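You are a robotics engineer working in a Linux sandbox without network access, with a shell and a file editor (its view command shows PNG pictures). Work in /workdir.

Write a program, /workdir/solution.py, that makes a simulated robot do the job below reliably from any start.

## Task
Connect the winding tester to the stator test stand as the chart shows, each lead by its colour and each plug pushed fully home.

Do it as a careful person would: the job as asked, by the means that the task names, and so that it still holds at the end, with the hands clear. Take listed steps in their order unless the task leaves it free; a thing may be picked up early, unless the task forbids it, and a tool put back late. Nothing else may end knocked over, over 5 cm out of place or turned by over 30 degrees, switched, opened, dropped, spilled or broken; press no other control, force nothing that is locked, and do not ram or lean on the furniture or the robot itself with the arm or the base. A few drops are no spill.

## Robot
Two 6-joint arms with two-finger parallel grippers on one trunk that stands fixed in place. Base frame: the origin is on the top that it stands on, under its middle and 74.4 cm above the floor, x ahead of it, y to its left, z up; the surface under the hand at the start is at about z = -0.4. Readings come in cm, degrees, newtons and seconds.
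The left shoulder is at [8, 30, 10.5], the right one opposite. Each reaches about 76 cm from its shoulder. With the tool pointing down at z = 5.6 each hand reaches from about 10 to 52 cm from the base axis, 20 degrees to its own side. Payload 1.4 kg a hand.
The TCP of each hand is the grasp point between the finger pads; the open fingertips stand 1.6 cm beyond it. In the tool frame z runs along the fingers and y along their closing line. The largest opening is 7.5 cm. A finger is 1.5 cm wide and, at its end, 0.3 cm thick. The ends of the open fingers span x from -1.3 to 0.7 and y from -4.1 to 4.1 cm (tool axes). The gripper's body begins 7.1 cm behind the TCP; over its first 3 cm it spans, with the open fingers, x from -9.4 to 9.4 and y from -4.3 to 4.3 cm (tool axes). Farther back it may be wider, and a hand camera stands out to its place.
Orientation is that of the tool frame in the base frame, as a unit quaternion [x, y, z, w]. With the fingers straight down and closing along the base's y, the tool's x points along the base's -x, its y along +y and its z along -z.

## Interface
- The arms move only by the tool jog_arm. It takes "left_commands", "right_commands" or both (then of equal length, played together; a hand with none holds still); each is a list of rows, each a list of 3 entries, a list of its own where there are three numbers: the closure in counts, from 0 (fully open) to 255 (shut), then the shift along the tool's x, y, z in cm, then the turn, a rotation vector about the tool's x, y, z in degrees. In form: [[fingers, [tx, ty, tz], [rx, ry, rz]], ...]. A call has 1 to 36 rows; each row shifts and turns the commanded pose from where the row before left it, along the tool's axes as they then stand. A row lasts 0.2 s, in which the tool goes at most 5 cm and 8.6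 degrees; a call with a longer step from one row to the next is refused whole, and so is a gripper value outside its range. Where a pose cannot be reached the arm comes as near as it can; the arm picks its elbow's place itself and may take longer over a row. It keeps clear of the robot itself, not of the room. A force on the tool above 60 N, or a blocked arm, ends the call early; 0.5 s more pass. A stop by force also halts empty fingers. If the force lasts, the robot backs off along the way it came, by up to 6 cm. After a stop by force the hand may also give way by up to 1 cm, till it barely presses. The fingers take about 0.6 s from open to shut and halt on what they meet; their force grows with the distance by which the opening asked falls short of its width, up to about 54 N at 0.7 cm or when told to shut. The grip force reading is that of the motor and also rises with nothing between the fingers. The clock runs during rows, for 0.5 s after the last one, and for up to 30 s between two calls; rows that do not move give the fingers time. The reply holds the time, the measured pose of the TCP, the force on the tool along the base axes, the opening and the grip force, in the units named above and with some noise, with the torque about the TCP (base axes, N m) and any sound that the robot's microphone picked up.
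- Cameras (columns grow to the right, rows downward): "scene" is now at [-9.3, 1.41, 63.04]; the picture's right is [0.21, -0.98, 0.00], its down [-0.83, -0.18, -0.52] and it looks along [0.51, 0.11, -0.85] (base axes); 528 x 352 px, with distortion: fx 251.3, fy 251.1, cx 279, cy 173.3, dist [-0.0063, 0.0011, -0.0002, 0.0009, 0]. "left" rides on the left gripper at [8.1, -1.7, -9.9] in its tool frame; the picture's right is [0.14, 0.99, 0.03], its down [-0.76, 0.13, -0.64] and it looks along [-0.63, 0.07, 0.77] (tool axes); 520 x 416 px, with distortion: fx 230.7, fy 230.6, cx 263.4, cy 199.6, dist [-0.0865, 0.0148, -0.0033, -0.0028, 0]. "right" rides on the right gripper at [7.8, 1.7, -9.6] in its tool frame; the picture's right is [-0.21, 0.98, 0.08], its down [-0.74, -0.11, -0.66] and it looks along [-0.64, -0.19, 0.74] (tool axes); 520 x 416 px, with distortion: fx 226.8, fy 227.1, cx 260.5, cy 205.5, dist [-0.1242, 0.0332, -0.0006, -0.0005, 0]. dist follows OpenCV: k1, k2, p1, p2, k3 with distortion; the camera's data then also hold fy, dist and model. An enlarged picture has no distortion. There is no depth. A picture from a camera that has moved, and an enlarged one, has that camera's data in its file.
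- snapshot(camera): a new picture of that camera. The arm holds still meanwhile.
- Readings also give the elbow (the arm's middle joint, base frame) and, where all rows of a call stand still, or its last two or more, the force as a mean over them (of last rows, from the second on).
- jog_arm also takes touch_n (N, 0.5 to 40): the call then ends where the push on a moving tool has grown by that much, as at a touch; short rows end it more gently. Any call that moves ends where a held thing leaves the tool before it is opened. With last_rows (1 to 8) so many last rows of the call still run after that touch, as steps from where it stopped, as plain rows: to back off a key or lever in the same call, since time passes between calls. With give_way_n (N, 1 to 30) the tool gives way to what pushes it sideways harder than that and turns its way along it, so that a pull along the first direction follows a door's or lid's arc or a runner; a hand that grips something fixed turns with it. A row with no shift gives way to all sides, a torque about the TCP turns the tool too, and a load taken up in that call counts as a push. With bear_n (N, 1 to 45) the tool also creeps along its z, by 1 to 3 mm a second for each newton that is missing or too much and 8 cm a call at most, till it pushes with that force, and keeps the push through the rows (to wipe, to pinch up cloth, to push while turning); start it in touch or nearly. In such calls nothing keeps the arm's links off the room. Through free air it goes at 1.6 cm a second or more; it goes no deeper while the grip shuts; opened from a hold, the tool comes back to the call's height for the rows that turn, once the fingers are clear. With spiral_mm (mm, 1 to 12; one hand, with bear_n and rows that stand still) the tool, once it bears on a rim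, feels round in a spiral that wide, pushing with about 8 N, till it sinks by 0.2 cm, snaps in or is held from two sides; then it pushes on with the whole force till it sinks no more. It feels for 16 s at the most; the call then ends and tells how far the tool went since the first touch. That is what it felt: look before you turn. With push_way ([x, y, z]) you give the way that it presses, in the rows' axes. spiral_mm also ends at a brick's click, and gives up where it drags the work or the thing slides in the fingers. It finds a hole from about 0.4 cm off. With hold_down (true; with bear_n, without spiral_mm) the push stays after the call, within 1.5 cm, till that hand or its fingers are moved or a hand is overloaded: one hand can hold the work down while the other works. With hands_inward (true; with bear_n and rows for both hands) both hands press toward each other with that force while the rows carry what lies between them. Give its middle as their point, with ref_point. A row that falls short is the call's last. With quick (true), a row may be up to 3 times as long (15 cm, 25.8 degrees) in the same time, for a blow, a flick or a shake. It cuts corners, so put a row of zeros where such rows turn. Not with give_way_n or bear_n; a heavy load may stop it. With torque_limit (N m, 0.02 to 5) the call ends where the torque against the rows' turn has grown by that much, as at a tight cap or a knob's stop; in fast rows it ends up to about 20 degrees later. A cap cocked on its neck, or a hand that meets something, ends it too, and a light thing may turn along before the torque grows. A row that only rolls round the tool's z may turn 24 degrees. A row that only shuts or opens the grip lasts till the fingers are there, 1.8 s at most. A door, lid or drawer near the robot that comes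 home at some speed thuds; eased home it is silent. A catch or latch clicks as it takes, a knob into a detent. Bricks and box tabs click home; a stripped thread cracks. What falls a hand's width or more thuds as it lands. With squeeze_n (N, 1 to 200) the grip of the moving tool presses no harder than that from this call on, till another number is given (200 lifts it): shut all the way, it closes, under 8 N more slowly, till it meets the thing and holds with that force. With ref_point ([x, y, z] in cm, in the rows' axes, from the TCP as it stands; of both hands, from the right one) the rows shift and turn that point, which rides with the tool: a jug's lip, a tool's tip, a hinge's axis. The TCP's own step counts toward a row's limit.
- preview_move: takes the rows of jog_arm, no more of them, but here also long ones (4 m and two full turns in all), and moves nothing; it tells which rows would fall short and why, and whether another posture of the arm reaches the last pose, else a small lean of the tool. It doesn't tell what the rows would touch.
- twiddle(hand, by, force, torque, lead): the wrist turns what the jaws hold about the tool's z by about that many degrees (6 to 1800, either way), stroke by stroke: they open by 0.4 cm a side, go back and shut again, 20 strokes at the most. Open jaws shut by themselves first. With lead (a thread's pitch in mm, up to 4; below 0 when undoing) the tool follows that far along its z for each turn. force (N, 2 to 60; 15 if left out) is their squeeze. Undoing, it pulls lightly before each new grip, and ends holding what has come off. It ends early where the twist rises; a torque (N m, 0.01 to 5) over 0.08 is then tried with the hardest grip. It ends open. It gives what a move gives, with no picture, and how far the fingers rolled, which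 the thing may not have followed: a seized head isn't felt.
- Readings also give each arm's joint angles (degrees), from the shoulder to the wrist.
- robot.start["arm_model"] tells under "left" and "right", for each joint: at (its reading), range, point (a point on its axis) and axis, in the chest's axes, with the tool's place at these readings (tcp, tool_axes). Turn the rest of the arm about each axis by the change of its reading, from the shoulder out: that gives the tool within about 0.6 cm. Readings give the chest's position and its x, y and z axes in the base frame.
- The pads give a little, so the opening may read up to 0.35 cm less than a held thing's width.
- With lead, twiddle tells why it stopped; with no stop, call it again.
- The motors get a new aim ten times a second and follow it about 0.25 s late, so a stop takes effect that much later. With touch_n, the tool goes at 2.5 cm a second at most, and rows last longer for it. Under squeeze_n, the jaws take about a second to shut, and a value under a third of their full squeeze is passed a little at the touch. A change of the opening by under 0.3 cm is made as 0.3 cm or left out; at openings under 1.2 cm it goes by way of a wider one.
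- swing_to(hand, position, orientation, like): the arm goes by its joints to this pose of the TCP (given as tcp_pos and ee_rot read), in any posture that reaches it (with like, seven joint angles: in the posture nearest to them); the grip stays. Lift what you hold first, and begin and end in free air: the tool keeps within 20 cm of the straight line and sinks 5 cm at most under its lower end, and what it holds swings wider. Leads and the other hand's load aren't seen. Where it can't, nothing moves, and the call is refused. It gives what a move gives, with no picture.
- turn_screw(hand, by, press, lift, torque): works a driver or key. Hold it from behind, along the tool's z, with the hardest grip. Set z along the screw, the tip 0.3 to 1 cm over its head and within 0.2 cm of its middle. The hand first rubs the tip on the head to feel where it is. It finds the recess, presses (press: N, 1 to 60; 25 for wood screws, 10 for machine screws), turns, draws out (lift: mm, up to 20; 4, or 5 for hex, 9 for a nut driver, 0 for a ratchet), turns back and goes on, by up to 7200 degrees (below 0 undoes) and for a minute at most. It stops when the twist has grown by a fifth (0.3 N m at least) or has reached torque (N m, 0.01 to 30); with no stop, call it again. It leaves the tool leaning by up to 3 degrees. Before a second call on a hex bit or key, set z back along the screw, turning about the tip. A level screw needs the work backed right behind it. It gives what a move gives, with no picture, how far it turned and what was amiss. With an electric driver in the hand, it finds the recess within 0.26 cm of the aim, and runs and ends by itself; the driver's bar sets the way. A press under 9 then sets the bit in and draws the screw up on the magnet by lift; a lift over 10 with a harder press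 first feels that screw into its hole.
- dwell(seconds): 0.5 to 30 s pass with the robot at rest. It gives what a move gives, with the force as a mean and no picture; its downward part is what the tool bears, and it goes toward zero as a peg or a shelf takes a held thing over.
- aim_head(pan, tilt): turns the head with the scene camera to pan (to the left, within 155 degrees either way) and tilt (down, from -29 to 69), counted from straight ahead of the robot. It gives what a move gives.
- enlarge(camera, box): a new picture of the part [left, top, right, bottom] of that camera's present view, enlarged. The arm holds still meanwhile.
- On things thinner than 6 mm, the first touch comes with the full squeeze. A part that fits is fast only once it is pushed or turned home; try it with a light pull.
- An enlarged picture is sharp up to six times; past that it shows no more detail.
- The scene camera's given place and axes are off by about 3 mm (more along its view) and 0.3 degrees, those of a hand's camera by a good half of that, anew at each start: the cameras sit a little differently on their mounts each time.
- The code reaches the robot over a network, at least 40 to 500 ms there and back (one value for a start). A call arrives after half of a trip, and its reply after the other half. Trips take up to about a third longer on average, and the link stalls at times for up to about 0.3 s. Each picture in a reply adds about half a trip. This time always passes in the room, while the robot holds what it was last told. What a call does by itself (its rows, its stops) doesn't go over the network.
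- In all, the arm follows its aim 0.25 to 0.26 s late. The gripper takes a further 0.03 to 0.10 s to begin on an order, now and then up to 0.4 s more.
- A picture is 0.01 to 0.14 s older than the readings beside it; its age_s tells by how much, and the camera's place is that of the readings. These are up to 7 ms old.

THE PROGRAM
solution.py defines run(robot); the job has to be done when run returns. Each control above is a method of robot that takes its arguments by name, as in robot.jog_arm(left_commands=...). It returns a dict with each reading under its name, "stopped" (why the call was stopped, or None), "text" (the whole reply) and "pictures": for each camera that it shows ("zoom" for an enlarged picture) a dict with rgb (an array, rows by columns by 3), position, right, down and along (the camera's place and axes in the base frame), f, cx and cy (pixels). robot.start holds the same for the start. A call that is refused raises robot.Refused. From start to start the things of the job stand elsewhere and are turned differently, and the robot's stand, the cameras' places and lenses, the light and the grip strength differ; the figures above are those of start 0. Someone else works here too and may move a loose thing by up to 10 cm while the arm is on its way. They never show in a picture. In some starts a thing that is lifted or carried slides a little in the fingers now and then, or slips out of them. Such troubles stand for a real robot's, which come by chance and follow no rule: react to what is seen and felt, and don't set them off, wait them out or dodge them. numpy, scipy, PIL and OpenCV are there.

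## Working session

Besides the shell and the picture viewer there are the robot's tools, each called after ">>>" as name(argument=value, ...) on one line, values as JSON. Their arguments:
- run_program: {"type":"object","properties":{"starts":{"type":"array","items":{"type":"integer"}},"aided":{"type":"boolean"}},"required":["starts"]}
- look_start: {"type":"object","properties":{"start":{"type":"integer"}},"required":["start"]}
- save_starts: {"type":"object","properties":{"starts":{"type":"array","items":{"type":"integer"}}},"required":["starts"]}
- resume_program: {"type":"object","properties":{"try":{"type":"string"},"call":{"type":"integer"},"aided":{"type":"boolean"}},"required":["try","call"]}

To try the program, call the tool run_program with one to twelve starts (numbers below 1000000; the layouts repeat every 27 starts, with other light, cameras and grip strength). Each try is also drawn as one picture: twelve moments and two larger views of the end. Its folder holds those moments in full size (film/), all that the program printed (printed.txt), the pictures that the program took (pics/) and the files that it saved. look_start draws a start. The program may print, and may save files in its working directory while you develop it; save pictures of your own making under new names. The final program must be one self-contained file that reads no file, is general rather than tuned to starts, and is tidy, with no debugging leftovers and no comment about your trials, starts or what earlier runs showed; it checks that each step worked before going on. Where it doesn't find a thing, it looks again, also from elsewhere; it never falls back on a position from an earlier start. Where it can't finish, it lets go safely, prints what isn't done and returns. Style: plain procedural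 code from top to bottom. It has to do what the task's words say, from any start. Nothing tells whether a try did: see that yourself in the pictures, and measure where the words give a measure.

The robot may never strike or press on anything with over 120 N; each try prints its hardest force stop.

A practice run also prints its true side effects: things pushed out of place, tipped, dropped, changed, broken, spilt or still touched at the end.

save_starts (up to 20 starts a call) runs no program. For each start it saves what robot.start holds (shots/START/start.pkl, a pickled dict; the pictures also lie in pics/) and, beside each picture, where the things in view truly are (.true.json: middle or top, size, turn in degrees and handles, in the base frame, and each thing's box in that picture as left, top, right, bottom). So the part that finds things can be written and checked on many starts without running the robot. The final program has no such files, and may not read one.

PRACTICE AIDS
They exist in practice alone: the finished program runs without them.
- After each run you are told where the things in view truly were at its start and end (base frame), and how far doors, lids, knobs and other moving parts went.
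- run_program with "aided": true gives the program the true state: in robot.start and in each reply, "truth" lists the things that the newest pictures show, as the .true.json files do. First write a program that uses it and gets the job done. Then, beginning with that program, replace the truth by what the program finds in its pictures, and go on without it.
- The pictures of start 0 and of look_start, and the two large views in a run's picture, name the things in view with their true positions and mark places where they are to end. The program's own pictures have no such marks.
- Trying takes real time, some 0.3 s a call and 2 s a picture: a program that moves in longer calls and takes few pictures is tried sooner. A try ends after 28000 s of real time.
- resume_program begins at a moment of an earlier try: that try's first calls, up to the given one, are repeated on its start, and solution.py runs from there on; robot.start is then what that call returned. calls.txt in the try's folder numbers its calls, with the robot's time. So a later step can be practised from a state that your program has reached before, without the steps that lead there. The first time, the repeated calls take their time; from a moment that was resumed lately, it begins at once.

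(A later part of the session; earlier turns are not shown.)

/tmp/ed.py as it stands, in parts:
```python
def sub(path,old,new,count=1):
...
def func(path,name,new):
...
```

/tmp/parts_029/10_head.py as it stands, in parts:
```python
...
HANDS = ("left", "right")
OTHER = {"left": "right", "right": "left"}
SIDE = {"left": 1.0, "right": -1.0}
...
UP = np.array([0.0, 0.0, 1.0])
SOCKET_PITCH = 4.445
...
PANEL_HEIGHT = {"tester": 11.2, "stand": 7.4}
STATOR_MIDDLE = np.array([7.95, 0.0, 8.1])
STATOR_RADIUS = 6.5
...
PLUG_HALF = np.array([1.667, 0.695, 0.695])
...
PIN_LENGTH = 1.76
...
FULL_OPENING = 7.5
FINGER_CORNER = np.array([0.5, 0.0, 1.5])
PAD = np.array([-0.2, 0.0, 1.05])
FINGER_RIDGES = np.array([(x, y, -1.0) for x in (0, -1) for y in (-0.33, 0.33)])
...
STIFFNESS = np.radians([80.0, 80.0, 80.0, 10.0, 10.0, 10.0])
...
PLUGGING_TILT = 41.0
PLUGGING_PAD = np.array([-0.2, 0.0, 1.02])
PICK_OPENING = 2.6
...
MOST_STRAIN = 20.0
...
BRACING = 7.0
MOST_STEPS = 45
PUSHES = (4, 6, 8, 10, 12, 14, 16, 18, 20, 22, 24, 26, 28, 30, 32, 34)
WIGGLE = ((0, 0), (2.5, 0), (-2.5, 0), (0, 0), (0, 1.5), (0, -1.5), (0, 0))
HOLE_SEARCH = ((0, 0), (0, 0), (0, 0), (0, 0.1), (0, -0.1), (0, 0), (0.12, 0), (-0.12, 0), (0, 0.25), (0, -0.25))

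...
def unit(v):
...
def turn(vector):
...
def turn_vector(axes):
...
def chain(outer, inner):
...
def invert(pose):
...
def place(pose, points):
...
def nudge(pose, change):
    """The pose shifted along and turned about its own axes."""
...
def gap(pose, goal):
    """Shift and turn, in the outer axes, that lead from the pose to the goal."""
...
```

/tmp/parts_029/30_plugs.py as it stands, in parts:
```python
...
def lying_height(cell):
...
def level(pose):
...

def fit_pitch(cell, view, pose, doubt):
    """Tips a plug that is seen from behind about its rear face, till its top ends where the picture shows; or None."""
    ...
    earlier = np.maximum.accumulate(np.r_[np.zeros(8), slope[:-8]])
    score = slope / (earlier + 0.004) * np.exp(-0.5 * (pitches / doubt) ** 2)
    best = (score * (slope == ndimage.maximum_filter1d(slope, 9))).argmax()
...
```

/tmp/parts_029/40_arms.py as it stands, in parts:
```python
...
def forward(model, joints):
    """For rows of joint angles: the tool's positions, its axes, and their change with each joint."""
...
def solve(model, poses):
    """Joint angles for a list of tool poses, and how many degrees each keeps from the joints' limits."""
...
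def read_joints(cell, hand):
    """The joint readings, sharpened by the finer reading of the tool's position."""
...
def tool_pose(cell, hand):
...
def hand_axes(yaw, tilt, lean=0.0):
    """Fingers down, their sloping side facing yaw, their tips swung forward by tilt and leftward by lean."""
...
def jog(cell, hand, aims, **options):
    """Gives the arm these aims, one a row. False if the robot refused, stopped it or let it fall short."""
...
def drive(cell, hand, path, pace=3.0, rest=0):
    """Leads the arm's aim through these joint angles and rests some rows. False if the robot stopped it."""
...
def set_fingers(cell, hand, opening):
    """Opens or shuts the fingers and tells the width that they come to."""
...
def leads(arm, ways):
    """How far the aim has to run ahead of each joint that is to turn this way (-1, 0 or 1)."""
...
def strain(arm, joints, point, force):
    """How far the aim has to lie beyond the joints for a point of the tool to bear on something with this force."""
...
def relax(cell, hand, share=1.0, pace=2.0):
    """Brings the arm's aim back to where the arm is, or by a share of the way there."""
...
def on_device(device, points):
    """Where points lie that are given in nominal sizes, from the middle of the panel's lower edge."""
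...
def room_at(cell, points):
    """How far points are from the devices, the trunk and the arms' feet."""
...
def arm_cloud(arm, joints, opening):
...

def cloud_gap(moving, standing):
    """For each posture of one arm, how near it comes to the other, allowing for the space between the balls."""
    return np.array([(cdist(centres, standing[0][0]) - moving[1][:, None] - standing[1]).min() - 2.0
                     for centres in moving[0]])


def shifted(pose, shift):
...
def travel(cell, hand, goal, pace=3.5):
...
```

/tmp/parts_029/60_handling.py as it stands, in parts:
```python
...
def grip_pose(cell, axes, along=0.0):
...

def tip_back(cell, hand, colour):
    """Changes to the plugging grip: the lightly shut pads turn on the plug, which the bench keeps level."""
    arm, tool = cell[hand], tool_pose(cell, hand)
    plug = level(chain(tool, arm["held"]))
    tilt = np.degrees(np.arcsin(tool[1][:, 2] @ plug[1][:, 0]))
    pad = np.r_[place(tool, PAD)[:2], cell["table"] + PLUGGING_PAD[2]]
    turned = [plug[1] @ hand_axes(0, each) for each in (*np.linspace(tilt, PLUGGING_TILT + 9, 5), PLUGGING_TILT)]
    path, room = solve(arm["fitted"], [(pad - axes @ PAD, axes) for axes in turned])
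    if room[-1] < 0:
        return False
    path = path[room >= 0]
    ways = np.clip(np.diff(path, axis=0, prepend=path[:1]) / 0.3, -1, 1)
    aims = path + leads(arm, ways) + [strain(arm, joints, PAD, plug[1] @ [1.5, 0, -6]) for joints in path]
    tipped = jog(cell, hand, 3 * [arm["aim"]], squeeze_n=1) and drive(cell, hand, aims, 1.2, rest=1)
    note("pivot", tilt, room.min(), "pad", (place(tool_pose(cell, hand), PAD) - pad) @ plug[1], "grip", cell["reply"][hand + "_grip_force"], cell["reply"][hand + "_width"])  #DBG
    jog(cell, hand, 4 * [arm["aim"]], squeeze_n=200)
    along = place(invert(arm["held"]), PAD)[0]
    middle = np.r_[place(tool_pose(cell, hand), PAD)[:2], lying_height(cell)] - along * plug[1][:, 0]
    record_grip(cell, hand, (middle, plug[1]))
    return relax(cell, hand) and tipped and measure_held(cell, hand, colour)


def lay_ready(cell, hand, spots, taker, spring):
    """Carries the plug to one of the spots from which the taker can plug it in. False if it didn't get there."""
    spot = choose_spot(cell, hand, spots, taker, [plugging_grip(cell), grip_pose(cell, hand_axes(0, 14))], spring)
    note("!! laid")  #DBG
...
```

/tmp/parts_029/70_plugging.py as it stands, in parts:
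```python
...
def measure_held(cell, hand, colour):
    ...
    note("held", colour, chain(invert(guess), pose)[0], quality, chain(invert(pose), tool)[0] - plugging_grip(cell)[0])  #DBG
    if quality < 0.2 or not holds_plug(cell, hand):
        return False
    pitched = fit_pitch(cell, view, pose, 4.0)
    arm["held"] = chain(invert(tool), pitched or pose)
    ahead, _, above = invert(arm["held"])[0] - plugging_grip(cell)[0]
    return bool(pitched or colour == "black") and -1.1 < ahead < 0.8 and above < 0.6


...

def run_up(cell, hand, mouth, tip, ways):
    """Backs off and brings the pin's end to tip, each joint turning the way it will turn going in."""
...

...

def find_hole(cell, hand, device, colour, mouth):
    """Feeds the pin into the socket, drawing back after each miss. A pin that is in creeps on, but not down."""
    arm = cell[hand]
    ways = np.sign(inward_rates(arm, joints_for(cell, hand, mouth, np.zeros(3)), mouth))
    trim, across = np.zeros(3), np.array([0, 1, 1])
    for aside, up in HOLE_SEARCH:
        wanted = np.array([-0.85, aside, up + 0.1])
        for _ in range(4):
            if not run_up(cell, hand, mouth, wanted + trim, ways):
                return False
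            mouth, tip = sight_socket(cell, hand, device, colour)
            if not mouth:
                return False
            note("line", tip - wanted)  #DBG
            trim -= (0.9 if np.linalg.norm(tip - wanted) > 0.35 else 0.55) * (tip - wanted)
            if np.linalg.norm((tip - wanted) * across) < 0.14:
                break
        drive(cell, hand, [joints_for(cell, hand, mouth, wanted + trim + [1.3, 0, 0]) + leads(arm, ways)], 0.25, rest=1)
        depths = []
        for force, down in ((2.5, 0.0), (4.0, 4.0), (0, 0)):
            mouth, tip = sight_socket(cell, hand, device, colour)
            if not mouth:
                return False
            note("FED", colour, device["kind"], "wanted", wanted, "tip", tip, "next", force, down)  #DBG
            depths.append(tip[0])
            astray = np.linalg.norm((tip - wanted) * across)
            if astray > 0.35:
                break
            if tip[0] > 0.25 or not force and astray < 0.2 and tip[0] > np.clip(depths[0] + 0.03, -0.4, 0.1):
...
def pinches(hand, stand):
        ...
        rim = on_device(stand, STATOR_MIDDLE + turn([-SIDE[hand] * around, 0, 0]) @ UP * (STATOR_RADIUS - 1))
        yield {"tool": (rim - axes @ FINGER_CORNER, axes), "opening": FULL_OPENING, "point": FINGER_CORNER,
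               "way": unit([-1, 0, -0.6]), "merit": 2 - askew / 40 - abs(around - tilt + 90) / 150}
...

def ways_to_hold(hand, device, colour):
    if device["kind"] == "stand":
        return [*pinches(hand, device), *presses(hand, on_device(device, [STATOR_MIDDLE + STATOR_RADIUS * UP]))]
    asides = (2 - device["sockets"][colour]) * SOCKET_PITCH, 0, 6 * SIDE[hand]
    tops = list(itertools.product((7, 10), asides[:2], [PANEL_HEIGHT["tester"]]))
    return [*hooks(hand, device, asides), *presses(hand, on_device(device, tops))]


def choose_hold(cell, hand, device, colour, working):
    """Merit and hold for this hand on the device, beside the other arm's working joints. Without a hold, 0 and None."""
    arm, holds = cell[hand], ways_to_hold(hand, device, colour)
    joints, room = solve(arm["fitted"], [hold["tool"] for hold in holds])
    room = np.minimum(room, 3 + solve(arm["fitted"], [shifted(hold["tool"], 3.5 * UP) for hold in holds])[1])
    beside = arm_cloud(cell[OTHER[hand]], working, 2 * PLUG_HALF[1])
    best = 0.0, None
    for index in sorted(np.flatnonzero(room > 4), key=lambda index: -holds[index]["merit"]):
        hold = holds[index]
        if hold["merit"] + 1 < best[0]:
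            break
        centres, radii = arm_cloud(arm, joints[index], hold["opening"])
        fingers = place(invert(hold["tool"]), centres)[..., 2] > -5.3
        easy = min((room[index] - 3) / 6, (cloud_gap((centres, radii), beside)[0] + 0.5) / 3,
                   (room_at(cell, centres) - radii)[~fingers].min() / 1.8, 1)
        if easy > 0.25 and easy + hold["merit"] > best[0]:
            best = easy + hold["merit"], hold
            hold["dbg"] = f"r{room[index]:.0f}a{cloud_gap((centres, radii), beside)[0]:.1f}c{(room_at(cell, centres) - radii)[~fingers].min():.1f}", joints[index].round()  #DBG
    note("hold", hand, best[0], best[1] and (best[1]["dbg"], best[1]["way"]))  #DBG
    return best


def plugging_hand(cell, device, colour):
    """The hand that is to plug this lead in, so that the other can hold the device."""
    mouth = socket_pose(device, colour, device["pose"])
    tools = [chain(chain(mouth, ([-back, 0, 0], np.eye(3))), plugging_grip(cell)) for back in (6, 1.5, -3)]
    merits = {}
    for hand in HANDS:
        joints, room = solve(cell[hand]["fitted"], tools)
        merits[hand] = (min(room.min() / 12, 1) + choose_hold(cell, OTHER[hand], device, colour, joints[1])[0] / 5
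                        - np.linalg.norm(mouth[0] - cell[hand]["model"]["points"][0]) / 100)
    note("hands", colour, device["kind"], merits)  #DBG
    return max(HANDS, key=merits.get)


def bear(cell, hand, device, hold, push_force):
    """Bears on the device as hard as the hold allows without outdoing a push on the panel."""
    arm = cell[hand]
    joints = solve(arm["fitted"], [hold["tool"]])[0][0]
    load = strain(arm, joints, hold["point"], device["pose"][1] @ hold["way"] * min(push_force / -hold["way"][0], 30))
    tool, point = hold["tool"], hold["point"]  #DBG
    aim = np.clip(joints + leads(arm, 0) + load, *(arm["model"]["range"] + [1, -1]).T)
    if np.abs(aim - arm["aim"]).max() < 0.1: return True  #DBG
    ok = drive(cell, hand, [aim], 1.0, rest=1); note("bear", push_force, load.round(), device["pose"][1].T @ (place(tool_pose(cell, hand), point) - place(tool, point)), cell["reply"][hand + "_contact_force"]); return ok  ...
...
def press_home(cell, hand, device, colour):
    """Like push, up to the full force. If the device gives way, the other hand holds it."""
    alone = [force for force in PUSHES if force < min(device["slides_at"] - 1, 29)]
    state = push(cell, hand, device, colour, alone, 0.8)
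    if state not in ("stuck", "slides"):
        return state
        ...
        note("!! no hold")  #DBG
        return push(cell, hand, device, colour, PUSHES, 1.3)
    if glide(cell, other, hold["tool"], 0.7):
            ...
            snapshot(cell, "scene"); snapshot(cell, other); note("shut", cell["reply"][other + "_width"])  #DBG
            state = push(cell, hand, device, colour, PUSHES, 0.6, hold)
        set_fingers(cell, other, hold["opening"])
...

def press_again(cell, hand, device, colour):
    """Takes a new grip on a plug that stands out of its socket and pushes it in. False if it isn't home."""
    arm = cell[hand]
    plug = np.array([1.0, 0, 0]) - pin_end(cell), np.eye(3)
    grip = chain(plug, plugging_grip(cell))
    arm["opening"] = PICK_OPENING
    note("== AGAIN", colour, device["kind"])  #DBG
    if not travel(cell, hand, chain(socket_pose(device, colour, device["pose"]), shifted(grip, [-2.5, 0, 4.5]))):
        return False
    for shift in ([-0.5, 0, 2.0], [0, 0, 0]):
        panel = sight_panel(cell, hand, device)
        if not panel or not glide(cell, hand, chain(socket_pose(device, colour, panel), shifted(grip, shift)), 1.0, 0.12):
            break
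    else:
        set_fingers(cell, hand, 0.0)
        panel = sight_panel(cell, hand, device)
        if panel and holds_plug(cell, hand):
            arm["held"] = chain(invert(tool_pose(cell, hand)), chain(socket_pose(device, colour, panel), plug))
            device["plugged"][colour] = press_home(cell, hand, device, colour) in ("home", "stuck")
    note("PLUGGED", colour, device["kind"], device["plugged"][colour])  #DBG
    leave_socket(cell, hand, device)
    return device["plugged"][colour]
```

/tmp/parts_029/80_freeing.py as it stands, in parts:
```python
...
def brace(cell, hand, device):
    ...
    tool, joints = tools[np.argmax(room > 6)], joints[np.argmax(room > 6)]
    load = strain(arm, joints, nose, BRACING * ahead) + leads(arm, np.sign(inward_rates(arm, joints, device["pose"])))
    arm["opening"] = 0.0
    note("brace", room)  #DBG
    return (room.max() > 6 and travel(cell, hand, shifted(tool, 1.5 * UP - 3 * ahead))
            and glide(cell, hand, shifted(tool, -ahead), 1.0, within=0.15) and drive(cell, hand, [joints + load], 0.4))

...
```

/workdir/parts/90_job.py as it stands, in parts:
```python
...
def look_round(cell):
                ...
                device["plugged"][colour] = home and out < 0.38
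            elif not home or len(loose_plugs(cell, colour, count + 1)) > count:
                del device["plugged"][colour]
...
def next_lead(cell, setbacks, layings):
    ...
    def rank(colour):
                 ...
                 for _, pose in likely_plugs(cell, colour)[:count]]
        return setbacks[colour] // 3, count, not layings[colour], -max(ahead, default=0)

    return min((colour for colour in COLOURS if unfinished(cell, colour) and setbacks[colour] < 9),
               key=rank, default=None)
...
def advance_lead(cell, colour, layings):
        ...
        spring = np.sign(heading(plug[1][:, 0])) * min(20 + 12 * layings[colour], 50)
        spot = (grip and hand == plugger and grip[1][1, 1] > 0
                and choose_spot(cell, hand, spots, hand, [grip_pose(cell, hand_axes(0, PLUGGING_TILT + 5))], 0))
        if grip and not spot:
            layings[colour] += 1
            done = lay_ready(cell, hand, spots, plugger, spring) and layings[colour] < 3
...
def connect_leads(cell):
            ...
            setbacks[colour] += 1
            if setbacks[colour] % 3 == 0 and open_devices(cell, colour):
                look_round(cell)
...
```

```bash
cd /workdir && cat parts/50_looking.py; cat /tmp/t8.py; cat /tmp/t10.py; cat dev/sum.py
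```

```text
# ---------------------------------------------------------------- looking

def snapshot(cell, camera):
    view = as_view(cell["robot"].snapshot(camera=camera)["pictures"][camera])
    view["id"] = STAT["pics"]  #DBG
    if camera in HANDS:
        view["pose"] = chain(tool_pose(cell, camera), cell[camera]["mount"])
    cell["lenses"][camera] = view
    return view


def turn_head(cell, pan, tilt):
    cell["robot"].aim_head(pan=pan, tilt=tilt)
    snapshot(cell, "scene")


def close_up(cell, camera, point, span):
    """An enlarged picture that shows span cm from side to side round a point."""
    lens = cell["lenses"][camera]
    if camera in HANDS:
        lens = {**lens, "pose": chain(tool_pose(cell, camera), cell[camera]["mount"])}
    size = np.array(lens["image"].shape[1::-1])
    depth = max((point - lens["pose"][0]) @ lens["pose"][1][:, 2], 1.0)
    box = np.ceil(size * np.clip(span * lens["f"][0] / depth / size[0], 1 / 6, 0.9))
    corner = np.clip(project(lens, point) - box / 2, 0, size - box).round()
    reply = cell["robot"].enlarge(camera=camera, box=np.r_[corner, corner + box].astype(int).tolist())
    view = as_view(reply["pictures"]["zoom"])
    view["id"] = STAT["pics"]  #DBG
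    return {**view, "pose": lens["pose"]}


def scan_bench(cell):
    """Enlarged pictures of the head camera that together show the whole work place."""
    return [close_up(cell, "scene", np.array([x, y, cell["table"]]), 52) for x in (43, 19) for y in (32, 0, -32)]


def survey_devices(cell):
    """Finds both devices in the head camera's pictures. False if one is missing."""
    found = {}
    for pose in 2 * HEAD_POSES:
        turn_head(cell, *pose)
        for kind, device in find_socket_rows(cell, scan_bench(cell)).items():
            if measure_panel(cell, device, close_up(cell, "scene", device["pose"][0] + UP, 31)):
                found[kind] = device
        if len(found) == len(PANEL_HEIGHT):
            cell.update(devices=found, scale=np.mean([device["scale"] for device in found.values()]))
            return True
    return False


def follow_device(cell, device):
    """Finds a device again, also if it has been moved. Gives a close view in its panel's frame, or None."""
    for shift in sorted(itertools.product((0, -5, 5, -10, 10), repeat=2), key=np.linalg.norm):
        guess = shifted(device["pose"], [*shift, 0])
        view = close_up(cell, "scene", guess[0] + UP, 31)
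        camera = locate_camera({**device, "pose": guess}, view, 2.0)
        if camera:
            sockets = socket_places(device)
            seen = project({**view, "pose": camera}, sockets)

            def misfit(spot):
                return (project(view, place(panel_pose(cell, *spot, device["scale"]), sockets)) - seen).ravel()

            spot = least_squares(misfit, [*guess[0][:2], heading(guess[1][:, 0])]).x
            note("follow", device["kind"], shift, spot, STAT)  #DBG
            device["pose"] = panel_pose(cell, *spot, device["scale"])
            return {**view, "pose": chain(invert(device["pose"]), view["pose"])}
    note("follow FAILED", device["kind"])  #DBG
    return None


def behind_something(cell, point):
    """Whether the head camera sees a device or the robot on its way to this point."""
    eye = cell["lenses"]["scene"]["pose"][0]
    return room_at(cell, point + np.outer(np.linspace(0, 0.25, 30), eye - point)).min() < -0.2


def map_leads(cell):
    """Maps where each colour shows on the bench, up to a lead's length to either side of the devices."""
    image, seen = table_map(scan_bench(cell), lying_height(cell))
    middle = np.mean([device["pose"][0] for device in cell["devices"].values()], axis=0)
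    seen &= np.abs(map_points(0) - middle)[..., 1] < CABLE_LENGTH
    cell["maps"] = {colour: likeness(blur(image, 1.0), colour) * seen for colour in COLOURS}
    keep_map(image)  #DBG


def lead_patches(cell, colour):
    """Where a lead shows on the map. Small dark patches, and those that hug another lead, are shadows."""
    if colour != "black":
        return cell["maps"][colour] > 0.5
    beside = ndimage.binary_dilation(np.any([lead_patches(cell, name) for name in TINTS], axis=0), iterations=2)
    patches, _ = ndimage.label(ndimage.binary_opening((cell["maps"]["black"] > 0.8) & ~beside, np.ones((2, 2))))
    return (patches > 0) & (np.bincount(patches.ravel())[patches] > 1.5 * MAP_RES ** 2)


def room_on_bench(cell, colour):
    """A map of how far it is to the nearest lead of another colour."""
    own = ndimage.binary_dilation(lead_patches(cell, colour), iterations=2)
    others = np.any([lead_patches(cell, name) for name in COLOURS if name != colour], axis=0)
    return ndimage.distance_transform_edt(own | ~others).astype(np.float32) / MAP_RES


def likely_plugs(cell, colour):
    return [(score, pose) for score, pose in plug_candidates(cell["maps"][colour], lying_height(cell))
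            if not behind_something(cell, pose[0])]


def loose_plugs(cell, colour, count):
    """Poses of up to count plugs of a colour that lie on the bench."""
    found = []
    for score, guess in likely_plugs(cell, colour)[:6]:
        if sum(merit > 1.7 for merit, _ in found) == count:
            break
        view = close_up(cell, "scene", guess[0], 20)
        pose, quality = fit_plug(cell, view, colour, guess, [0.5, 0.5, 0.02, 3, 3, 10], 0.6)
        note("candidate", colour, pose[0], heading(pose[1][:, 0]), score, quality)  #DBG
        found.append((score + quality, level(pose)))
    return [pose for merit, pose in sorted(found, key=lambda each: -each[0])[:count] if merit > 1.3]


def seek_plugs(cell, colour, count):
    """Like loose_plugs, but turns the head and looks again till a plug shows."""
    plugs = loose_plugs(cell, colour, count)
    if plugs:
        return plugs
    for pose in HEAD_POSES[::-1]:
        note("!! seek", colour)  #DBG
        turn_head(cell, *pose)
        map_leads(cell)
        plugs = loose_plugs(cell, colour, count)
        if plugs:
            turn_head(cell, *HEAD_POSES[0])
            break
    return plugs


def sight_panel(cell, hand, device):
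    """The panel's pose as this hand's camera sees it, or None."""
    view = snapshot(cell, hand)
    camera = locate_camera(device, view, 1.0)
    if not camera: note("NO PANEL", STAT)  #DBG
    return camera and chain(view["pose"], invert(camera))


def calibrate(cell, hand):
    """Shows the panels to the hand's camera from several sides, to learn where the hand truly is."""
    arm = cell[hand]
    arm["opening"] = FULL_OPENING
    far, near = sorted(cell["devices"].values(), key=lambda device: SIDE[hand] * device["pose"][0][1])
    for device, back, aside, up, yaw, tilt in ((near, 11, 0, 9, 0, 20), (near, 10, 6, 5, -25, 25), (near, 7, 0, 4, 0, 38),
                                               (near, 10, -6, 5, 25, 25), (far, 9, 5, 6, -25, 38)):
        pose = np.array([-back, SIDE[hand] * aside, up]), hand_axes(SIDE[hand] * yaw, tilt)
        if travel(cell, hand, chain(device["pose"], pose)):
            camera = locate_camera(device, snapshot(cell, hand), 1.5 if arm["sightings"] else 5.0)
            note("sighting", hand, camera is not None, STAT)  #DBG
            if camera:
                add_sighting(cell, hand, chain(device["pose"], camera))
    return len(arm["sightings"]) > 1


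exec(open('/workdir/dev/pre.py').read())
for r in ['025_start1','025_start2','025_start3','025_start4','025_start5','025_start7','023_start0','023_start6','023_start11']:
    C=sorted(glob.glob(f'runs/{r}/cell_*.pkl'),key=lambda f:int(f.split('_')[-1][:-4])); cell=pickle.load(open(C[0],'rb')); o=[]; VERB[0]=False
    for dev in (cell['devices']['stand'],cell['devices']['tester']):
        for colour in sorted(COLOURS,key=dev['sockets'].get)[::1 if dev['kind']=='stand' else 2]:
            t=time.time(); hand=plugging_hand(cell,dev,colour); t=time.time()-t
            mouth = socket_pose(dev, colour, dev["pose"]); j=solve(cell[hand]['fitted'],[chain(chain(mouth, ([-2.0, 0, 0], np.eye(3))), plugging_grip(cell))])[0][0]
            e,h=choose_hold(cell,OTHER[hand],dev,colour,j)
            o.append(f"{dev['kind'][0]}{dev['sockets'][colour]}{hand[0]} "+(f"{'P' if h['opening'] else round(np.degrees(np.arcsin(-h['way'][0])))} {h['dbg'][0]}" if h else '-'))
    print(r[9:],'|'.join(o),f'{t:.1f}s',flush=True)
exec(open('/workdir/dev/pre.py').read())
import inspect
src=open('parts/30_plugs.py').read(); src=src[src.index('def fit_pitch'):].replace('np.arange(-9, 9.01, 0.1)','np.arange(-12, 30, 0.1)')
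exec(src)
VERB[0]=False
ims=[];labs=[]
for s in (2,6,8,9,10,12):
    d=f'runs/029_start{s}'; K=load_run(d); log=open(d+'/log.txt').read()
    piv=[(int(m[1]),float(m[2])) for m in re.finditer(r'\[(\d+) \d+s\] pivot (\S+)',log)]
    out=[]
    for c,t in piv:
        for k in K:
            if k['kind']=='fit' and k['call']==c+3:
                with_image(d,k['view']); cell={'scale':k['scale']}
                p,q=fit_plug(cell,k['view'],k['colour'],k['guess'],k['doubt'],k['search'])
                pp=fit_pitch(cell,k['view'],p,15)
                pit=None if pp is None else round(-turn_vector(p[1].T@pp[1])[1],1)
                out.append(f"{c}{k['colour'][:3]} t{t:.0f} p{pit}")
                if pit is None or abs(pit)>7: ims.append(draw_fit(KEPT[-1],200,2.4,.7)); labs.append(f"{s}:{c} {pit}")
    print(s,' | '.join(out))
mont(ims,8,'view/m1.png',1,labs)
import sys,glob,re
for d in sorted(glob.glob(f'/workdir/runs/{sys.argv[1]}_start*'),key=lambda d:int(d.split('start')[1])):
    if sys.argv[2:] and d.split('start')[1] not in sys.argv[2:]: continue
    o=[]; nl=nf=0; last=None; dev={}; n=0
    for l in open(d+'/log.txt'):
        m=re.match(r'\[(\d+) (\d+)s\] (.*)',l)
        if not m:
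            if 'Error' in l or 'Refused' in l: o.append(l.strip()[:120])
            continue
        c,t,x=m.groups(); w=re.sub(r'[][(),]|array',' ',x).split()
        if not w: continue
        if w[0]=='==': o.append(f"| {c} "+(f"{w[2][:3]}>{w[3][0]} {w[4][0]}{w[5][0]}{w[6][:2]}" if w[1]=='PLUG' else ' '.join(w[1:]))); nl=nf=0; last=None
        elif w[0]=='line': nl+=1
        elif w[0]=='FED': nf+=w[-1]=='0.00'
        elif w[0]=='PUSH': last=w
        elif w[0]=='touch': o.append(f"hold@{last[3]}" if last else 'hold')
        elif w[0]=='SNAP': o.append(f"s{w[3]}")
        elif w[0]=='PLUGGED': n+=w[3]=='True'; o.append((f"f{nf}" if nf>2 else '')+(f" FALSE last@{last and last[3]}({last and last[4]})" if w[3]=='False' else ''))
        elif w[0]=='SETBACK': o.append(f'SETB'+(f'(l{nl}f{nf})' if nl else ''))
        elif w[0]=='TAKE': o.append(f'TF{w[2]}@{c}')
        elif w[0]=='follow' and w[1]!='FAILED': dev.setdefault(w[1][0],[]).append([float(v) for v in w[4:7]])
        elif w[0]=='SAYS' and 'snap' not in x and 'so far' not in x: o.append(f"<{c}:"+(re.sub(r'SAYS |.*\(row \d+: (the arm would )?|stopped in row \d+ \(\w+ hand\):|the force on the tool passed its','',x)[:36])+'>')
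        elif w[0] in('NO','!!') or 'FAILED' in x: o.append(f'<{c}:'+re.sub(r'\.? +',' ',x[3:])[:40]+'>' if w[0]=='!!' else f'<{c}:{x[:14]}>')
        elif w[0]=='END': o.append(f'END {c} {t}s')
    mv=' '.join(f"{k}:{v[-1][0]-v[0][0]:.1f},{v[-1][1]-v[0][1]:.1f},{v[-1][2]-v[0][2]:.0f}" for k,v in dev.items())
    print('##',d.split('start')[1],f'[{n}/10 {mv}]',' '.join(filter(None,o)))
```

```bash
cd /workdir && ls runs | tail -8; for r in runs/03[0-3]*; do echo $r; grep PUSH $r/log.txt | cut -c1-120; done
```

```text
029_start2
029_start6
029_start8
029_start9
030_start6
031_start6
032_start6
033_start9
runs/030_start6
[39 153s] PUSH blue tester 4 [0.96 0.04 0.  ] [-0.    0.   -0.15] [-1.5 -0.1  0.2]
[41 159s] PUSH blue tester 6 [ 1.26  0.04 -0.02] [0.03 0.06 0.01] [-0.7  0.5 -0. ]
[43 165s] PUSH blue tester 8 [ 1.35  0.04 -0.04] [0.07 0.08 0.04] [-0.8  1.1 -0.3]
[45 172s] PUSH blue tester 10 [ 1.49  0.04 -0.05] [0.11 0.11 0.13] [-0.7  0.7 -0.1]
[47 178s] PUSH blue tester 12 [ 1.69  0.04 -0.07] [0.12 0.15 0.16] [-0.9  1.  -0. ]
runs/031_start6
[3 153s] PUSH blue tester 4 [1.13 0.04 0.01] [ 0.05 -0.01 -0.02] [-1.2 -0.2  0.4]
[5 160s] PUSH blue tester 6 [ 1.29  0.04 -0.  ] [0.1  0.03 0.11] [-0.6  0.5 -0.2]
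[7 167s] PUSH blue tester 8 [ 1.4   0.04 -0.  ] [0.16 0.05 0.21] [-0.9  0.7 -0.2]
[9 173s] PUSH blue tester 10 [ 1.55  0.04 -0.01] [0.2  0.08 0.35] [-1.1  0.4 -0.1]
[11 180s] PUSH blue tester 12 [ 1.73  0.04 -0.01] [0.25 0.09 0.35] [-1.1  0.8 -0.3]
runs/032_start6
[3 153s] PUSH blue tester 4 [ 1.19  0.04 -0.02] [-0.04 -0.   -0.1 ] [-1.7 -0.7  0.5]
[5 160s] PUSH blue tester 6 [ 1.34  0.04 -0.08] [-0.    0.06 -0.04] [-1.   0.7 -0. ]
[7 166s] PUSH blue tester 8 [ 1.55  0.04 -0.13] [0.   0.1  0.06] [-0.7  0.5 -0.1]
[9 173s] PUSH blue tester 9 [ 1.77  0.04 -0.16] [0.02 0.1  0.02] [-1.1  1.  -0. ]
runs/033_start9
[46 165s] PUSH blue tester 4 [0.74 0.01 0.  ] [0.02 0.04 0.08] [-0.8  0.5  0. ]
[48 170s] PUSH blue tester 6 [ 1.23  0.   -0.01] [-0.    0.06  0.07] [-0.9  0.2  0.3]
[50 175s] PUSH blue tester 8 [ 1.32 -0.   -0.02] [0.02 0.14 0.18] [-0.9  0.8 -0.3]
[52 179s] PUSH blue tester 10 [ 1.44 -0.   -0.02] [0.04 0.14 0.18] [-0.7  0.7 -0.4]
[54 184s] PUSH blue tester 12 [ 1.64 -0.01 -0.1 ] [0.05 0.21 0.3 ] [-1.   0.9 -0.4]
```

```bash
cd /workdir && cat > /tmp/e34.py <<'EOF'
exec(open('/workdir/dev/ed.py').read())
H='10_head.py'; P='70_plugging.py'; G='60_handling.py'; J='90_job.py'; A='40_arms.py'
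sub(H,'PLUGGING_PAD = np.array([-0.2, 0.0, 1.02])','PLUGGING_PAD = np.array([-0.45, 0.0, 1.02])')
sub(H,'''PUSHES = (4, 6, 8, 10, 12, 14, 16, 18, 20, 22, 24, 26, 28, 30, 32, 34)
WIGGLE = ((0, 0), (2.5, 0), (-2.5, 0), (0, 0), (0, 1.5), (0, -1.5), (0, 0))
''','''HOLDING = 30.0
PUSHES = (6, 8, 10, 12, 14, 16, 18, 21, 24, 27, 30)
TWISTS = (0, 15, -15, 15, -15, 15, -15, 0)
''')
func(A,'cloud_gap','''
def cloud_gap(moving, standing):
    """For each posture of one arm, how near it comes to any of the other's, allowing for the space between the balls."""
    others, radii = standing[0].reshape(-1, 3), np.tile(standing[1], len(standing[0]))
    return np.array([(cdist(centres, others) - moving[1][:, None] - radii).min() - 2.0 for centres in moving[0]])
''')
func(A,'strain','''
def strained(arm, joints, point, force, ways=0):
    """The aim beyond these joint angles that makes a point of the tool bear on something with this force."""
    _, axes, rates = forward(arm["fitted"], joints)
    beyond = rates[0].T @ np.r_[np.degrees(force), np.cross(axes[0] @ point, force)] / 100 / STIFFNESS
    beyond /= max(np.abs(beyond).max() / MOST_STRAIN, 1)
    return np.clip(joints + beyond + leads(arm, ways), *(arm["model"]["range"] + [1, -1]).T)
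''')
sub('80_freeing.py','''    load = strain(arm, joints, nose, BRACING * ahead) + leads(arm, np.sign(inward_rates(arm, joints, device["pose"])))
''','''    aim = strained(arm, joints, nose, BRACING * ahead, np.sign(inward_rates(arm, joints, device["pose"])))
''')
sub('80_freeing.py','drive(cell, hand, [joints + load], 0.4)','drive(cell, hand, [aim], 0.4)')

func(P,'shove','''
def line_up(cell, hand, device, colour, mouth, wanted, trim):
    """Brings the pin's end to the wanted tip by eye, correcting the trim of the aim. Tells the mouth's pose, or None."""
    for _ in range(4):
        if not run_up(cell, hand, mouth, wanted + trim):
            return None
        mouth, tip = sight_socket(cell, hand, device, colour)
        if not mouth:
            return None
        note("line", tip - wanted)  #DBG
        trim -= (0.9 if np.linalg.norm(tip - wanted) > 0.35 else 0.55) * (tip - wanted)
        if np.linalg.norm((tip - wanted) * [0.3, 1, 1]) < 0.15:
            break
    return mouth


def twisting(arm, pin, tool, force, down):
    """Aims that twist the tool to and fro about a pin while they push it on and down with these forces."""
    grip = chain(invert(pin), tool)
    path, room = solve(arm["fitted"], [chain(nudge(pin, [0, 0, 0, roll, 0, 0]), grip) for roll in TWISTS])
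    ways = np.sign(inward_rates(arm, path[0], pin))
    return [strained(arm, joints if spare >= 0 else path[0], invert(grip)[0], pin[1] @ [force, 0, -down], ways)
            for joints, spare in zip(path, room)]


def shove(cell, hand, mouth, tip, force, down):
    """Pushes the plug on with this force and twists it, so that the pin doesn't bind.

    Bearing down on it as well keeps the device from sliding on the bench."""
    tip = tip + [0.15, 0, 0]
    pin = chain(mouth, (tip - [max(tip[0] / 2, 0.2), 0, 0], np.eye(3)))
    return drive(cell, hand, twisting(cell[hand], pin, tool_for(cell, hand, mouth, tip), force, down), 2.5, rest=1)
''')
func(P,'run_up','''
def run_up(cell, hand, mouth, tip):
    """Backs off and brings the pin's end to tip, each joint turning the way it will turn going in."""
    arm, goal = cell[hand], joints_for(cell, hand, mouth, tip)
    ways = inward_ways(cell, hand, mouth)
    back = goal - ways * np.maximum(0.6 * np.abs(inward_rates(arm, goal, mouth)), 0.7)
    path = [read_joints(cell, hand) + leads(arm, -ways), back + leads(arm, -ways), back + leads(arm, ways)]
    return drive(cell, hand, path + list(np.linspace(back, goal, 4)[1:] + leads(arm, ways)), 1.5, rest=1)
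''')
sub(P,'''def run_up(''','''def inward_ways(cell, hand, mouth):
    """From -1 to 1, which way each joint turns as the pin enters."""
    return np.clip(inward_rates(cell[hand], joints_for(cell, hand, mouth, np.zeros(3)), mouth) / 0.03, -1, 1)


def run_up(''')
func(P,'find_hole','''
def find_hole(cell, hand, device, colour, mouth):
    """Feeds the pin into the socket, drawing back after each miss. A pin that is in creeps on, but not down."""
    trim, across = np.zeros(3), np.array([0, 1, 1])
    for aside, up in HOLE_SEARCH:
        wanted = np.array([-0.85, aside, up + 0.1])
        mouth = line_up(cell, hand, device, colour, mouth, wanted, trim)
        if not mouth:
            return False
        inside = joints_for(cell, hand, mouth, wanted + trim + [1.3, 0, 0])
        drive(cell, hand, [inside + leads(cell[hand], inward_ways(cell, hand, mouth))], 0.25, rest=1)
        depths = []
        for force, down in ((2.5, 0.0), (4.0, 4.0), (0, 0)):
            mouth, tip = sight_socket(cell, hand, device, colour)
            if not mouth:
                return False
            note("FED", colour, device["kind"], "wanted", wanted, "tip", tip, "next", force, down)  #DBG
            depths.append(tip[0])
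            astray = np.linalg.norm((tip - wanted) * across)
            if astray > 0.35:
                break
            if tip[0] > 0.25 or not force and astray < 0.2 and tip[0] > np.clip(depths[0] + 0.03, -0.4, 0.1):
                return True
            if force and not shove(cell, hand, mouth, tip, force, down):
                return False
        trim -= 0.3 * np.clip(tip - wanted, -0.3, 0.3) * across
    return False
''')
func(P,'hooks','')
func(P,'presses','''
def presses(hand, device, tops, aside):
    """Holds with the tips of the shut fingers on these points of a device, best in line with the socket."""
    for top, yaw, tilt, spin in itertools.product(tops, range(0, 111, 15), range(8, 81, 8), range(-60, 61, 30)):
        axes = hand_axes(-SIDE[hand] * yaw, tilt) @ turn([0, 0, spin])
        if (FINGER_RIDGES @ axes[2]).min() > 0.1:
            yield {"tool": (on_device(device, top) - axes @ FINGER_CORNER, axes), "opening": 0.0,
                   "way": unit([-0.1, 0, -1]), "merit": -0.6 * axes[2, 2] - abs(top[1] - aside) / 30}
''')
sub(P,'''"opening": FULL_OPENING, "point": FINGER_CORNER,''','''"opening": FULL_OPENING,''')
func(P,'ways_to_hold','''
def ways_to_hold(hand, device, colour):
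    if device["kind"] == "stand":
        return [*pinches(hand, device), *presses(hand, device, [STATOR_MIDDLE + STATOR_RADIUS * UP], 0)]
    aside = (2 - device["sockets"][colour]) * SOCKET_PITCH
    asides = np.unique(np.clip(aside + SIDE[hand] * np.array([0, 4.5, 9]), -9, 9))
    return list(presses(hand, device, itertools.product((5, 8, 11), asides, [PANEL_HEIGHT["tester"]]), aside))
''')
func(P,'choose_hold','''
def choose_hold(cell, hand, device, colour, working):
    """Merit and hold for this hand on the device, beside the other's working tool. Without a hold, 0 and None."""
    arm, pusher, holds = cell[hand], cell[OTHER[hand]], ways_to_hold(hand, device, colour)
    joints, room = solve(arm["fitted"], [hold["tool"] for hold in holds])
    room = np.minimum(room, 3 + solve(arm["fitted"], [shifted(hold["tool"], 3.5 * UP) for hold in holds])[1])
    mouth = socket_pose(device, colour, device["pose"])
    beside = [arm_cloud(pusher, twisting(pusher, mouth, working, force, force)[:3], 2 * PLUG_HALF[1]) for force in (0, 14)]
    best = 0.0, None
    for index in sorted(np.flatnonzero(room > 4), key=lambda index: -holds[index]["merit"]):
        hold = holds[index]
        if hold["merit"] + 1 < best[0]:
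            break
        centres, radii = arm_cloud(arm, joints[index], hold["opening"])
        bearing = arm_cloud(arm, bearing_aim(arm, joints[index], device, hold, 14), 0.0)
        apart = min(cloud_gap((centres, radii), beside[0])[0], cloud_gap(bearing, beside[1])[0])
        fingers = place(invert(hold["tool"]), centres)[..., 2] > -5.3
        easy = min((room[index] - 3) / 6, (apart + 0.5) / 3, (room_at(cell, centres) - radii)[~fingers].min() / 1.8, 1)
        if easy > 0.25 and easy + hold["merit"] > best[0]:
            best = easy + hold["merit"], hold
            hold["dbg"] = f"r{room[index]:.0f}a{apart:.1f}c{(room_at(cell, centres) - radii)[~fingers].min():.1f}s{np.abs(bearing_aim(arm, joints[index], device, hold, 14) - joints[index]).max():.0f}", joints[index].round()  #DBG
    note("hold", hand, best[0], best[1] and (best[1]["dbg"], best[1]["way"]))  #DBG
    return best
''')
sub(P,'''def choose_hold(''','''def bearing_aim(arm, joints, device, hold, push_force):
    """The aim that bears on the device as hard as the hold allows without outdoing a push on the panel."""
    return strained(arm, joints, FINGER_CORNER, device["pose"][1] @ hold["way"] * min(push_force / -hold["way"][0], HOLDING))


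def choose_hold(''')
func(P,'plugging_hand','''
def plugging_hand(cell, device, colour):
    """The hand that is to plug this lead in, so that the other can hold the device."""
    mouth = socket_pose(device, colour, device["pose"])
    tools = [chain(nudge(mouth, [-back, 0, 0, 0, 0, 0]), plugging_grip(cell)) for back in (6, 1.5, -3)]
    merits = {}
    for hand in HANDS:
        room = solve(cell[hand]["fitted"], tools)[1].min()
        holding = choose_hold(cell, OTHER[hand], device, colour, tools[1])[0] if room > 0 else 0
        merits[hand] = min(room / 12, 1) + holding / 5 - np.linalg.norm(mouth[0] - cell[hand]["model"]["points"][0]) / 100
    note("hands", colour, device["kind"], merits)  #DBG
    return max(HANDS, key=merits.get)
''')
func(P,'bear','''
def bear(cell, hand, device, hold, push_force):
    arm = cell[hand]
    aim = bearing_aim(arm, solve(arm["fitted"], [hold["tool"]])[0][0], device, hold, push_force)
    if np.abs(aim - arm["aim"]).max() < 0.1: return True  #DBG
    ok = drive(cell, hand, [aim], 1.0, rest=1); note("bear", push_force, device["pose"][1].T @ (place(tool_pose(cell, hand), FINGER_CORNER) - place(hold["tool"], FINGER_CORNER)), cell["reply"][hand + "_contact_force"]); return ok  #DBG
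    return np.allclose(aim, arm["aim"]) or drive(cell, hand, [aim], 1.0, rest=1)
''')
func(P,'push','''
def push(cell, hand, device, colour, forces, hold=None):
    """Pushes ever harder and tells how that ends.

    The plug snaps "home", or is "stuck", or its pin skids "beside" the hole, or it has "slipped" in the fingers,
    or the device "slides"."""
    snaps, state = cell["snaps"], "slipped"
    mouth, first = sight_socket(cell, hand, device, colour)
    tip = first
    for force in forces:
        down, was = min(1.3 * force, 13), (mouth, tip)
        if not (mouth and (not hold or bear(cell, OTHER[hand], device, hold, force - 1))
                and shove(cell, hand, mouth, tip, force, down)):
            break
        mouth, tip = sight_socket(cell, hand, device, colour)
        if not mouth:
            break
        note("PUSH", colour, device["kind"], force, tip, gap(was[0], mouth)[[0, 1, 5]], turn_vector(mouth[1].T @ chain(tool_pose(cell, hand), cell[hand]["held"])[1]).round(1))  #DBG
        if chain(invert(was[0]), mouth)[0][0] > 0.28:
            note("!! slid", force, round(chain(invert(was[0]), mouth)[0][0], 1))  #DBG
            device["slides_at"], state = min(device["slides_at"], force), "slides"
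        if cell["snaps"] > snaps or state == "slides":
            if cell["snaps"] > snaps: note("SNAP", colour, device["kind"], force)  #DBG
            break
        if np.linalg.norm((tip - first)[1:]) > 0.35 or tip[0] > PIN_LENGTH + 0.5 or force >= 12 and tip[0] < 0.3:
            state = "beside" if was[1][0] < 0.6 else "slipped"
            note("!!", state, force)  #DBG
            break
    else:
        state = "stuck"
    for share, each in itertools.product((0.2, 0.25, 0.33, 0.5, 1) if hold else (), HANDS):
        relax(cell, each, share)
    relax(cell, hand)
    return "home" if cell["snaps"] > snaps else state
''')
sub(P,'''    alone = [force for force in PUSHES if force < min(device["slides_at"] - 1, 29)]
    state = push(cell, hand, device, colour, alone, 0.8)
''','''    state = push(cell, hand, device, colour, [force for force in PUSHES if force < min(device["slides_at"] - 2, 22)])
''')
sub(P,'push(cell, hand, device, colour, PUSHES, 1.3)','push(cell, hand, device, colour, PUSHES)')
sub(P,'push(cell, hand, device, colour, PUSHES, 0.6, hold)','push(cell, hand, device, colour, PUSHES, hold)')
func(P,'press_again','''
def press_again(cell, hand, device, colour):
    """Takes a new grip on a plug that stands out of its socket and pushes it in. False if it isn't home."""
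    arm, wanted, state = cell[hand], np.array([1.1, 0, 0]), "stuck"
    plug = wanted - pin_end(cell), np.eye(3)
    grip = chain(plug, plugging_grip(cell))
    arm["opening"] = PICK_OPENING
    note("== AGAIN", colour, device["kind"])  #DBG
    if not travel(cell, hand, chain(socket_pose(device, colour, device["pose"]), shifted(grip, [-2.5, 0, 4.5]))):
        return False
    arm["held"], trim = invert(plugging_grip(cell)), np.zeros(3)
    mouth, _ = sight_socket(cell, hand, device, colour)
    for tip in (wanted + 2 * UP, wanted):
        mouth = (mouth and glide(cell, hand, tool_for(cell, hand, mouth, tip + trim), 1.0)
                 and line_up(cell, hand, device, colour, mouth, tip, trim))
    if mouth and set_fingers(cell, hand, 0.0) < 0.7:
        state = "missing"
    elif mouth and holds_plug(cell, hand):
        mouth = sight_socket(cell, hand, device, colour)[0] or mouth
        arm["held"] = chain(invert(tool_pose(cell, hand)), chain(mouth, plug))
        state = press_home(cell, hand, device, colour)
        device["plugged"][colour] = state in ("home", "stuck")
    note("PLUGGED", colour, device["kind"], device["plugged"][colour])  #DBG
    leave_socket(cell, hand, device)
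    if state == "missing":
        del device["plugged"][colour]
    return device["plugged"].get(colour, False)
''')

# grips
func(G,'holds_plug','''
def holds_plug(cell, hand, square=False):
    """Whether the fingers stand as wide as one plug. It is wider if they have it by its edges, not square."""
    return -0.3 < cell["reply"][f"{hand}_width"] - 2 * PLUG_HALF[1] * cell["scale"] < (0.12 if square else 0.42)
''')
sub(P,'if quality < 0.2 or not holds_plug(cell, hand):','if quality < 0.2 or not holds_plug(cell, hand, square=True):')
sub(P,'''    pitched = fit_pitch(cell, view, pose, 4.0)
    arm["held"] = chain(invert(tool), pitched or pose)
    ahead, _, above = invert(arm["held"])[0] - plugging_grip(cell)[0]
    return bool(pitched or colour == "black") and -1.1 < ahead < 0.8 and above < 0.6
''','''    pitched = fit_pitch(cell, view, pose)
    arm["held"] = chain(invert(tool), pitched or pose)
    ahead, _, above, _, pitch, _ = gap(plugging_grip(cell), invert(arm["held"]))
    note("sits", bool(pitched), ahead, above, pitch)  #DBG
    return bool(pitched or colour == "black") and -0.9 < ahead < 0.7 and above < 0.6 and abs(pitch) < 10
''')
sub('30_plugs.py','def fit_pitch(cell, view, pose, doubt):','def fit_pitch(cell, view, pose):')
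sub('30_plugs.py','np.arange(-9, 9.01, 0.1)','np.arange(-12, 25, 0.1)')
sub('30_plugs.py',' * np.exp(-0.5 * (pitches / doubt) ** 2)',' / (1 + (pitches / 8) ** 2)')
func(G,'tip_back','''
def tip_back(cell, hand, colour):
    """Changes to the plugging grip: the lightly shut pads turn on the plug, then part a little to let it lie flat."""
    arm, tool = cell[hand], tool_pose(cell, hand)
    plug = level(chain(tool, arm["held"]))
    tilt = np.degrees(np.arcsin(tool[1][:, 2] @ plug[1][:, 0]))
    pad = np.r_[place(tool, PAD)[:2], cell["table"] + PLUGGING_PAD[2]]
    turned = [plug[1] @ hand_axes(0, each) for each in np.linspace(tilt, PLUGGING_TILT, 5)]
    path, room = solve(arm["fitted"], [(pad - axes @ PAD, axes) for axes in turned])
    if room[-1] < 0:
        return False
    path = path[room >= 0]
    ways = np.clip(np.diff(path, axis=0, prepend=path[:1]) / 0.3, -1, 1)
    aims = [strained(arm, joints, PAD, plug[1] @ [1.0, 0, -4], way) for joints, way in zip(path, ways)]
    tipped = jog(cell, hand, 3 * [arm["aim"]], squeeze_n=1) and drive(cell, hand, aims, 1.2, rest=1)
    note("pivot", tilt, room.min(), "pad", (place(tool_pose(cell, hand), PAD) - pad) @ plug[1], "grip", cell["reply"][hand + "_grip_force"], cell["reply"][hand + "_width"])  #DBG
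    arm["opening"] = cell["reply"][f"{hand}_width"] + 0.25
    jog(cell, hand, 2 * [arm["aim"]], squeeze_n=200)
    note("parted", arm["opening"], cell["reply"][hand + "_width"], cell["reply"][hand + "_grip_force"])  #DBG
    set_fingers(cell, hand, 0.0)
    along = place(invert(arm["held"]), PAD)[0]
    middle = np.r_[place(tool_pose(cell, hand), PAD)[:2], lying_height(cell)] - along * plug[1][:, 0]
    record_grip(cell, hand, (middle, plug[1]))
    return relax(cell, hand) and tipped and measure_held(cell, hand, colour)
''')
# job
sub(J,'elif not home or len(loose_plugs','elif len(loose_plugs')
sub(J,'setbacks[colour] // 3, count','setbacks[colour] // 4, count')
sub(J,'setbacks[colour] < 9)','setbacks[colour] < 12)')
sub(J,'setbacks[colour] % 3 == 0','setbacks[colour] % 4 == 0')
sub(J,'''        spot = (grip and hand == plugger and grip[1][1, 1] > 0
                and choose_spot(cell, hand, spots, hand, [grip_pose(cell, hand_axes(0, PLUGGING_TILT + 5))], 0))
        if grip and not spot:
''','''        square = holds_plug(cell, hand, square=True)
        spot = (square and grip and hand == plugger and grip[1][1, 1] > 0
                and choose_spot(cell, hand, spots, hand, [plugging_grip(cell)], 0))
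        if not square or grip and not spot:
''')
EOF
cp -r parts /tmp/parts_033 && python3 /tmp/e34.py && grep -n "strain(" parts/*.py; python3 dev/build.py && cat dev/pre.py | head -40
```

```text
[] 2052 lines
import pickle,sys,json,os,glob,time
sys.path.insert(0,'/workdir/dev')
import numpy as np, cv2
from mont import mont
np.set_printoptions(precision=2,suppress=True,linewidth=200)
STAT={}; VERB=[True]; KEPT=[]
def note(*a):
    if VERB[0]: print(*a)
def keep(kind,**k): KEPT.append(dict(k,kind=kind))
for f in sorted(glob.glob('/workdir/parts/*.py')): exec(compile(open(f).read(),f,'exec'))
def bgr(im): return np.ascontiguousarray(np.clip(im,0,255).astype(np.uint8)[...,::-1])
def draw_fit(k,size=240,span=3.2,gain=1.0):
    v=k['view']; c=project(v,k['pose'][0]); per=v['f'][0]/((k['pose'][0]-v['pose'][0])@v['pose'][1][:,2]); z=size/(2*span*per)
    M=np.array([[z,0,size/2-z*c[0]],[0,z,size/2-z*c[1]]])
    im=bgr(255*(np.clip(cv2.warpAffine(v['image'],M,(size,size),flags=cv2.INTER_CUBIC),0,255)/255)**gain); T=lambda p:tuple(((np.asarray(p)*z+M[:,2])*16).round().astype(int).tolist())
    pts,_=outline(v,k['pose'],plug_cloud(k['scale']))
    for p in project(v,place(k['pose'],pts)): cv2.circle(im,T(p),8,(255,255,255),-1,cv2.LINE_AA,4)
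    for p,w in zip(k['edges'],k['weight']):
        if w>.3: cv2.circle(im,T(p),8,(255,0,255),-1,cv2.LINE_AA,4)
    cv2.circle(im,T(project(v,place(k['pose'],[(PLUG_HALF[0]+PIN_LENGTH)*k['scale'],0,0]))),32,(255,255,0),1,cv2.LINE_AA,4)
    return im
def load_run(d):
    K=pickle.load(open(d+'/kept.pkl','rb'))
    return K
def pic_file(d,i):
    return sorted([f for f in glob.glob(d+'/pics/*.png') if not os.path.basename(f).startswith('000_')],key=lambda f:int(os.path.basename(f).split('_')[0]))[i-1+int(os.environ.get('OFF',0))]
def with_image(d,v):
    if 'image' not in v: v['image']=cv2.imread(pic_file(d,v['id']))[...,::-1].astype(np.float32)
    return v
def keep_map(image): pass
def checkpoint(cell): pass
def amend(**k): KEPT[-1].update(k)
```

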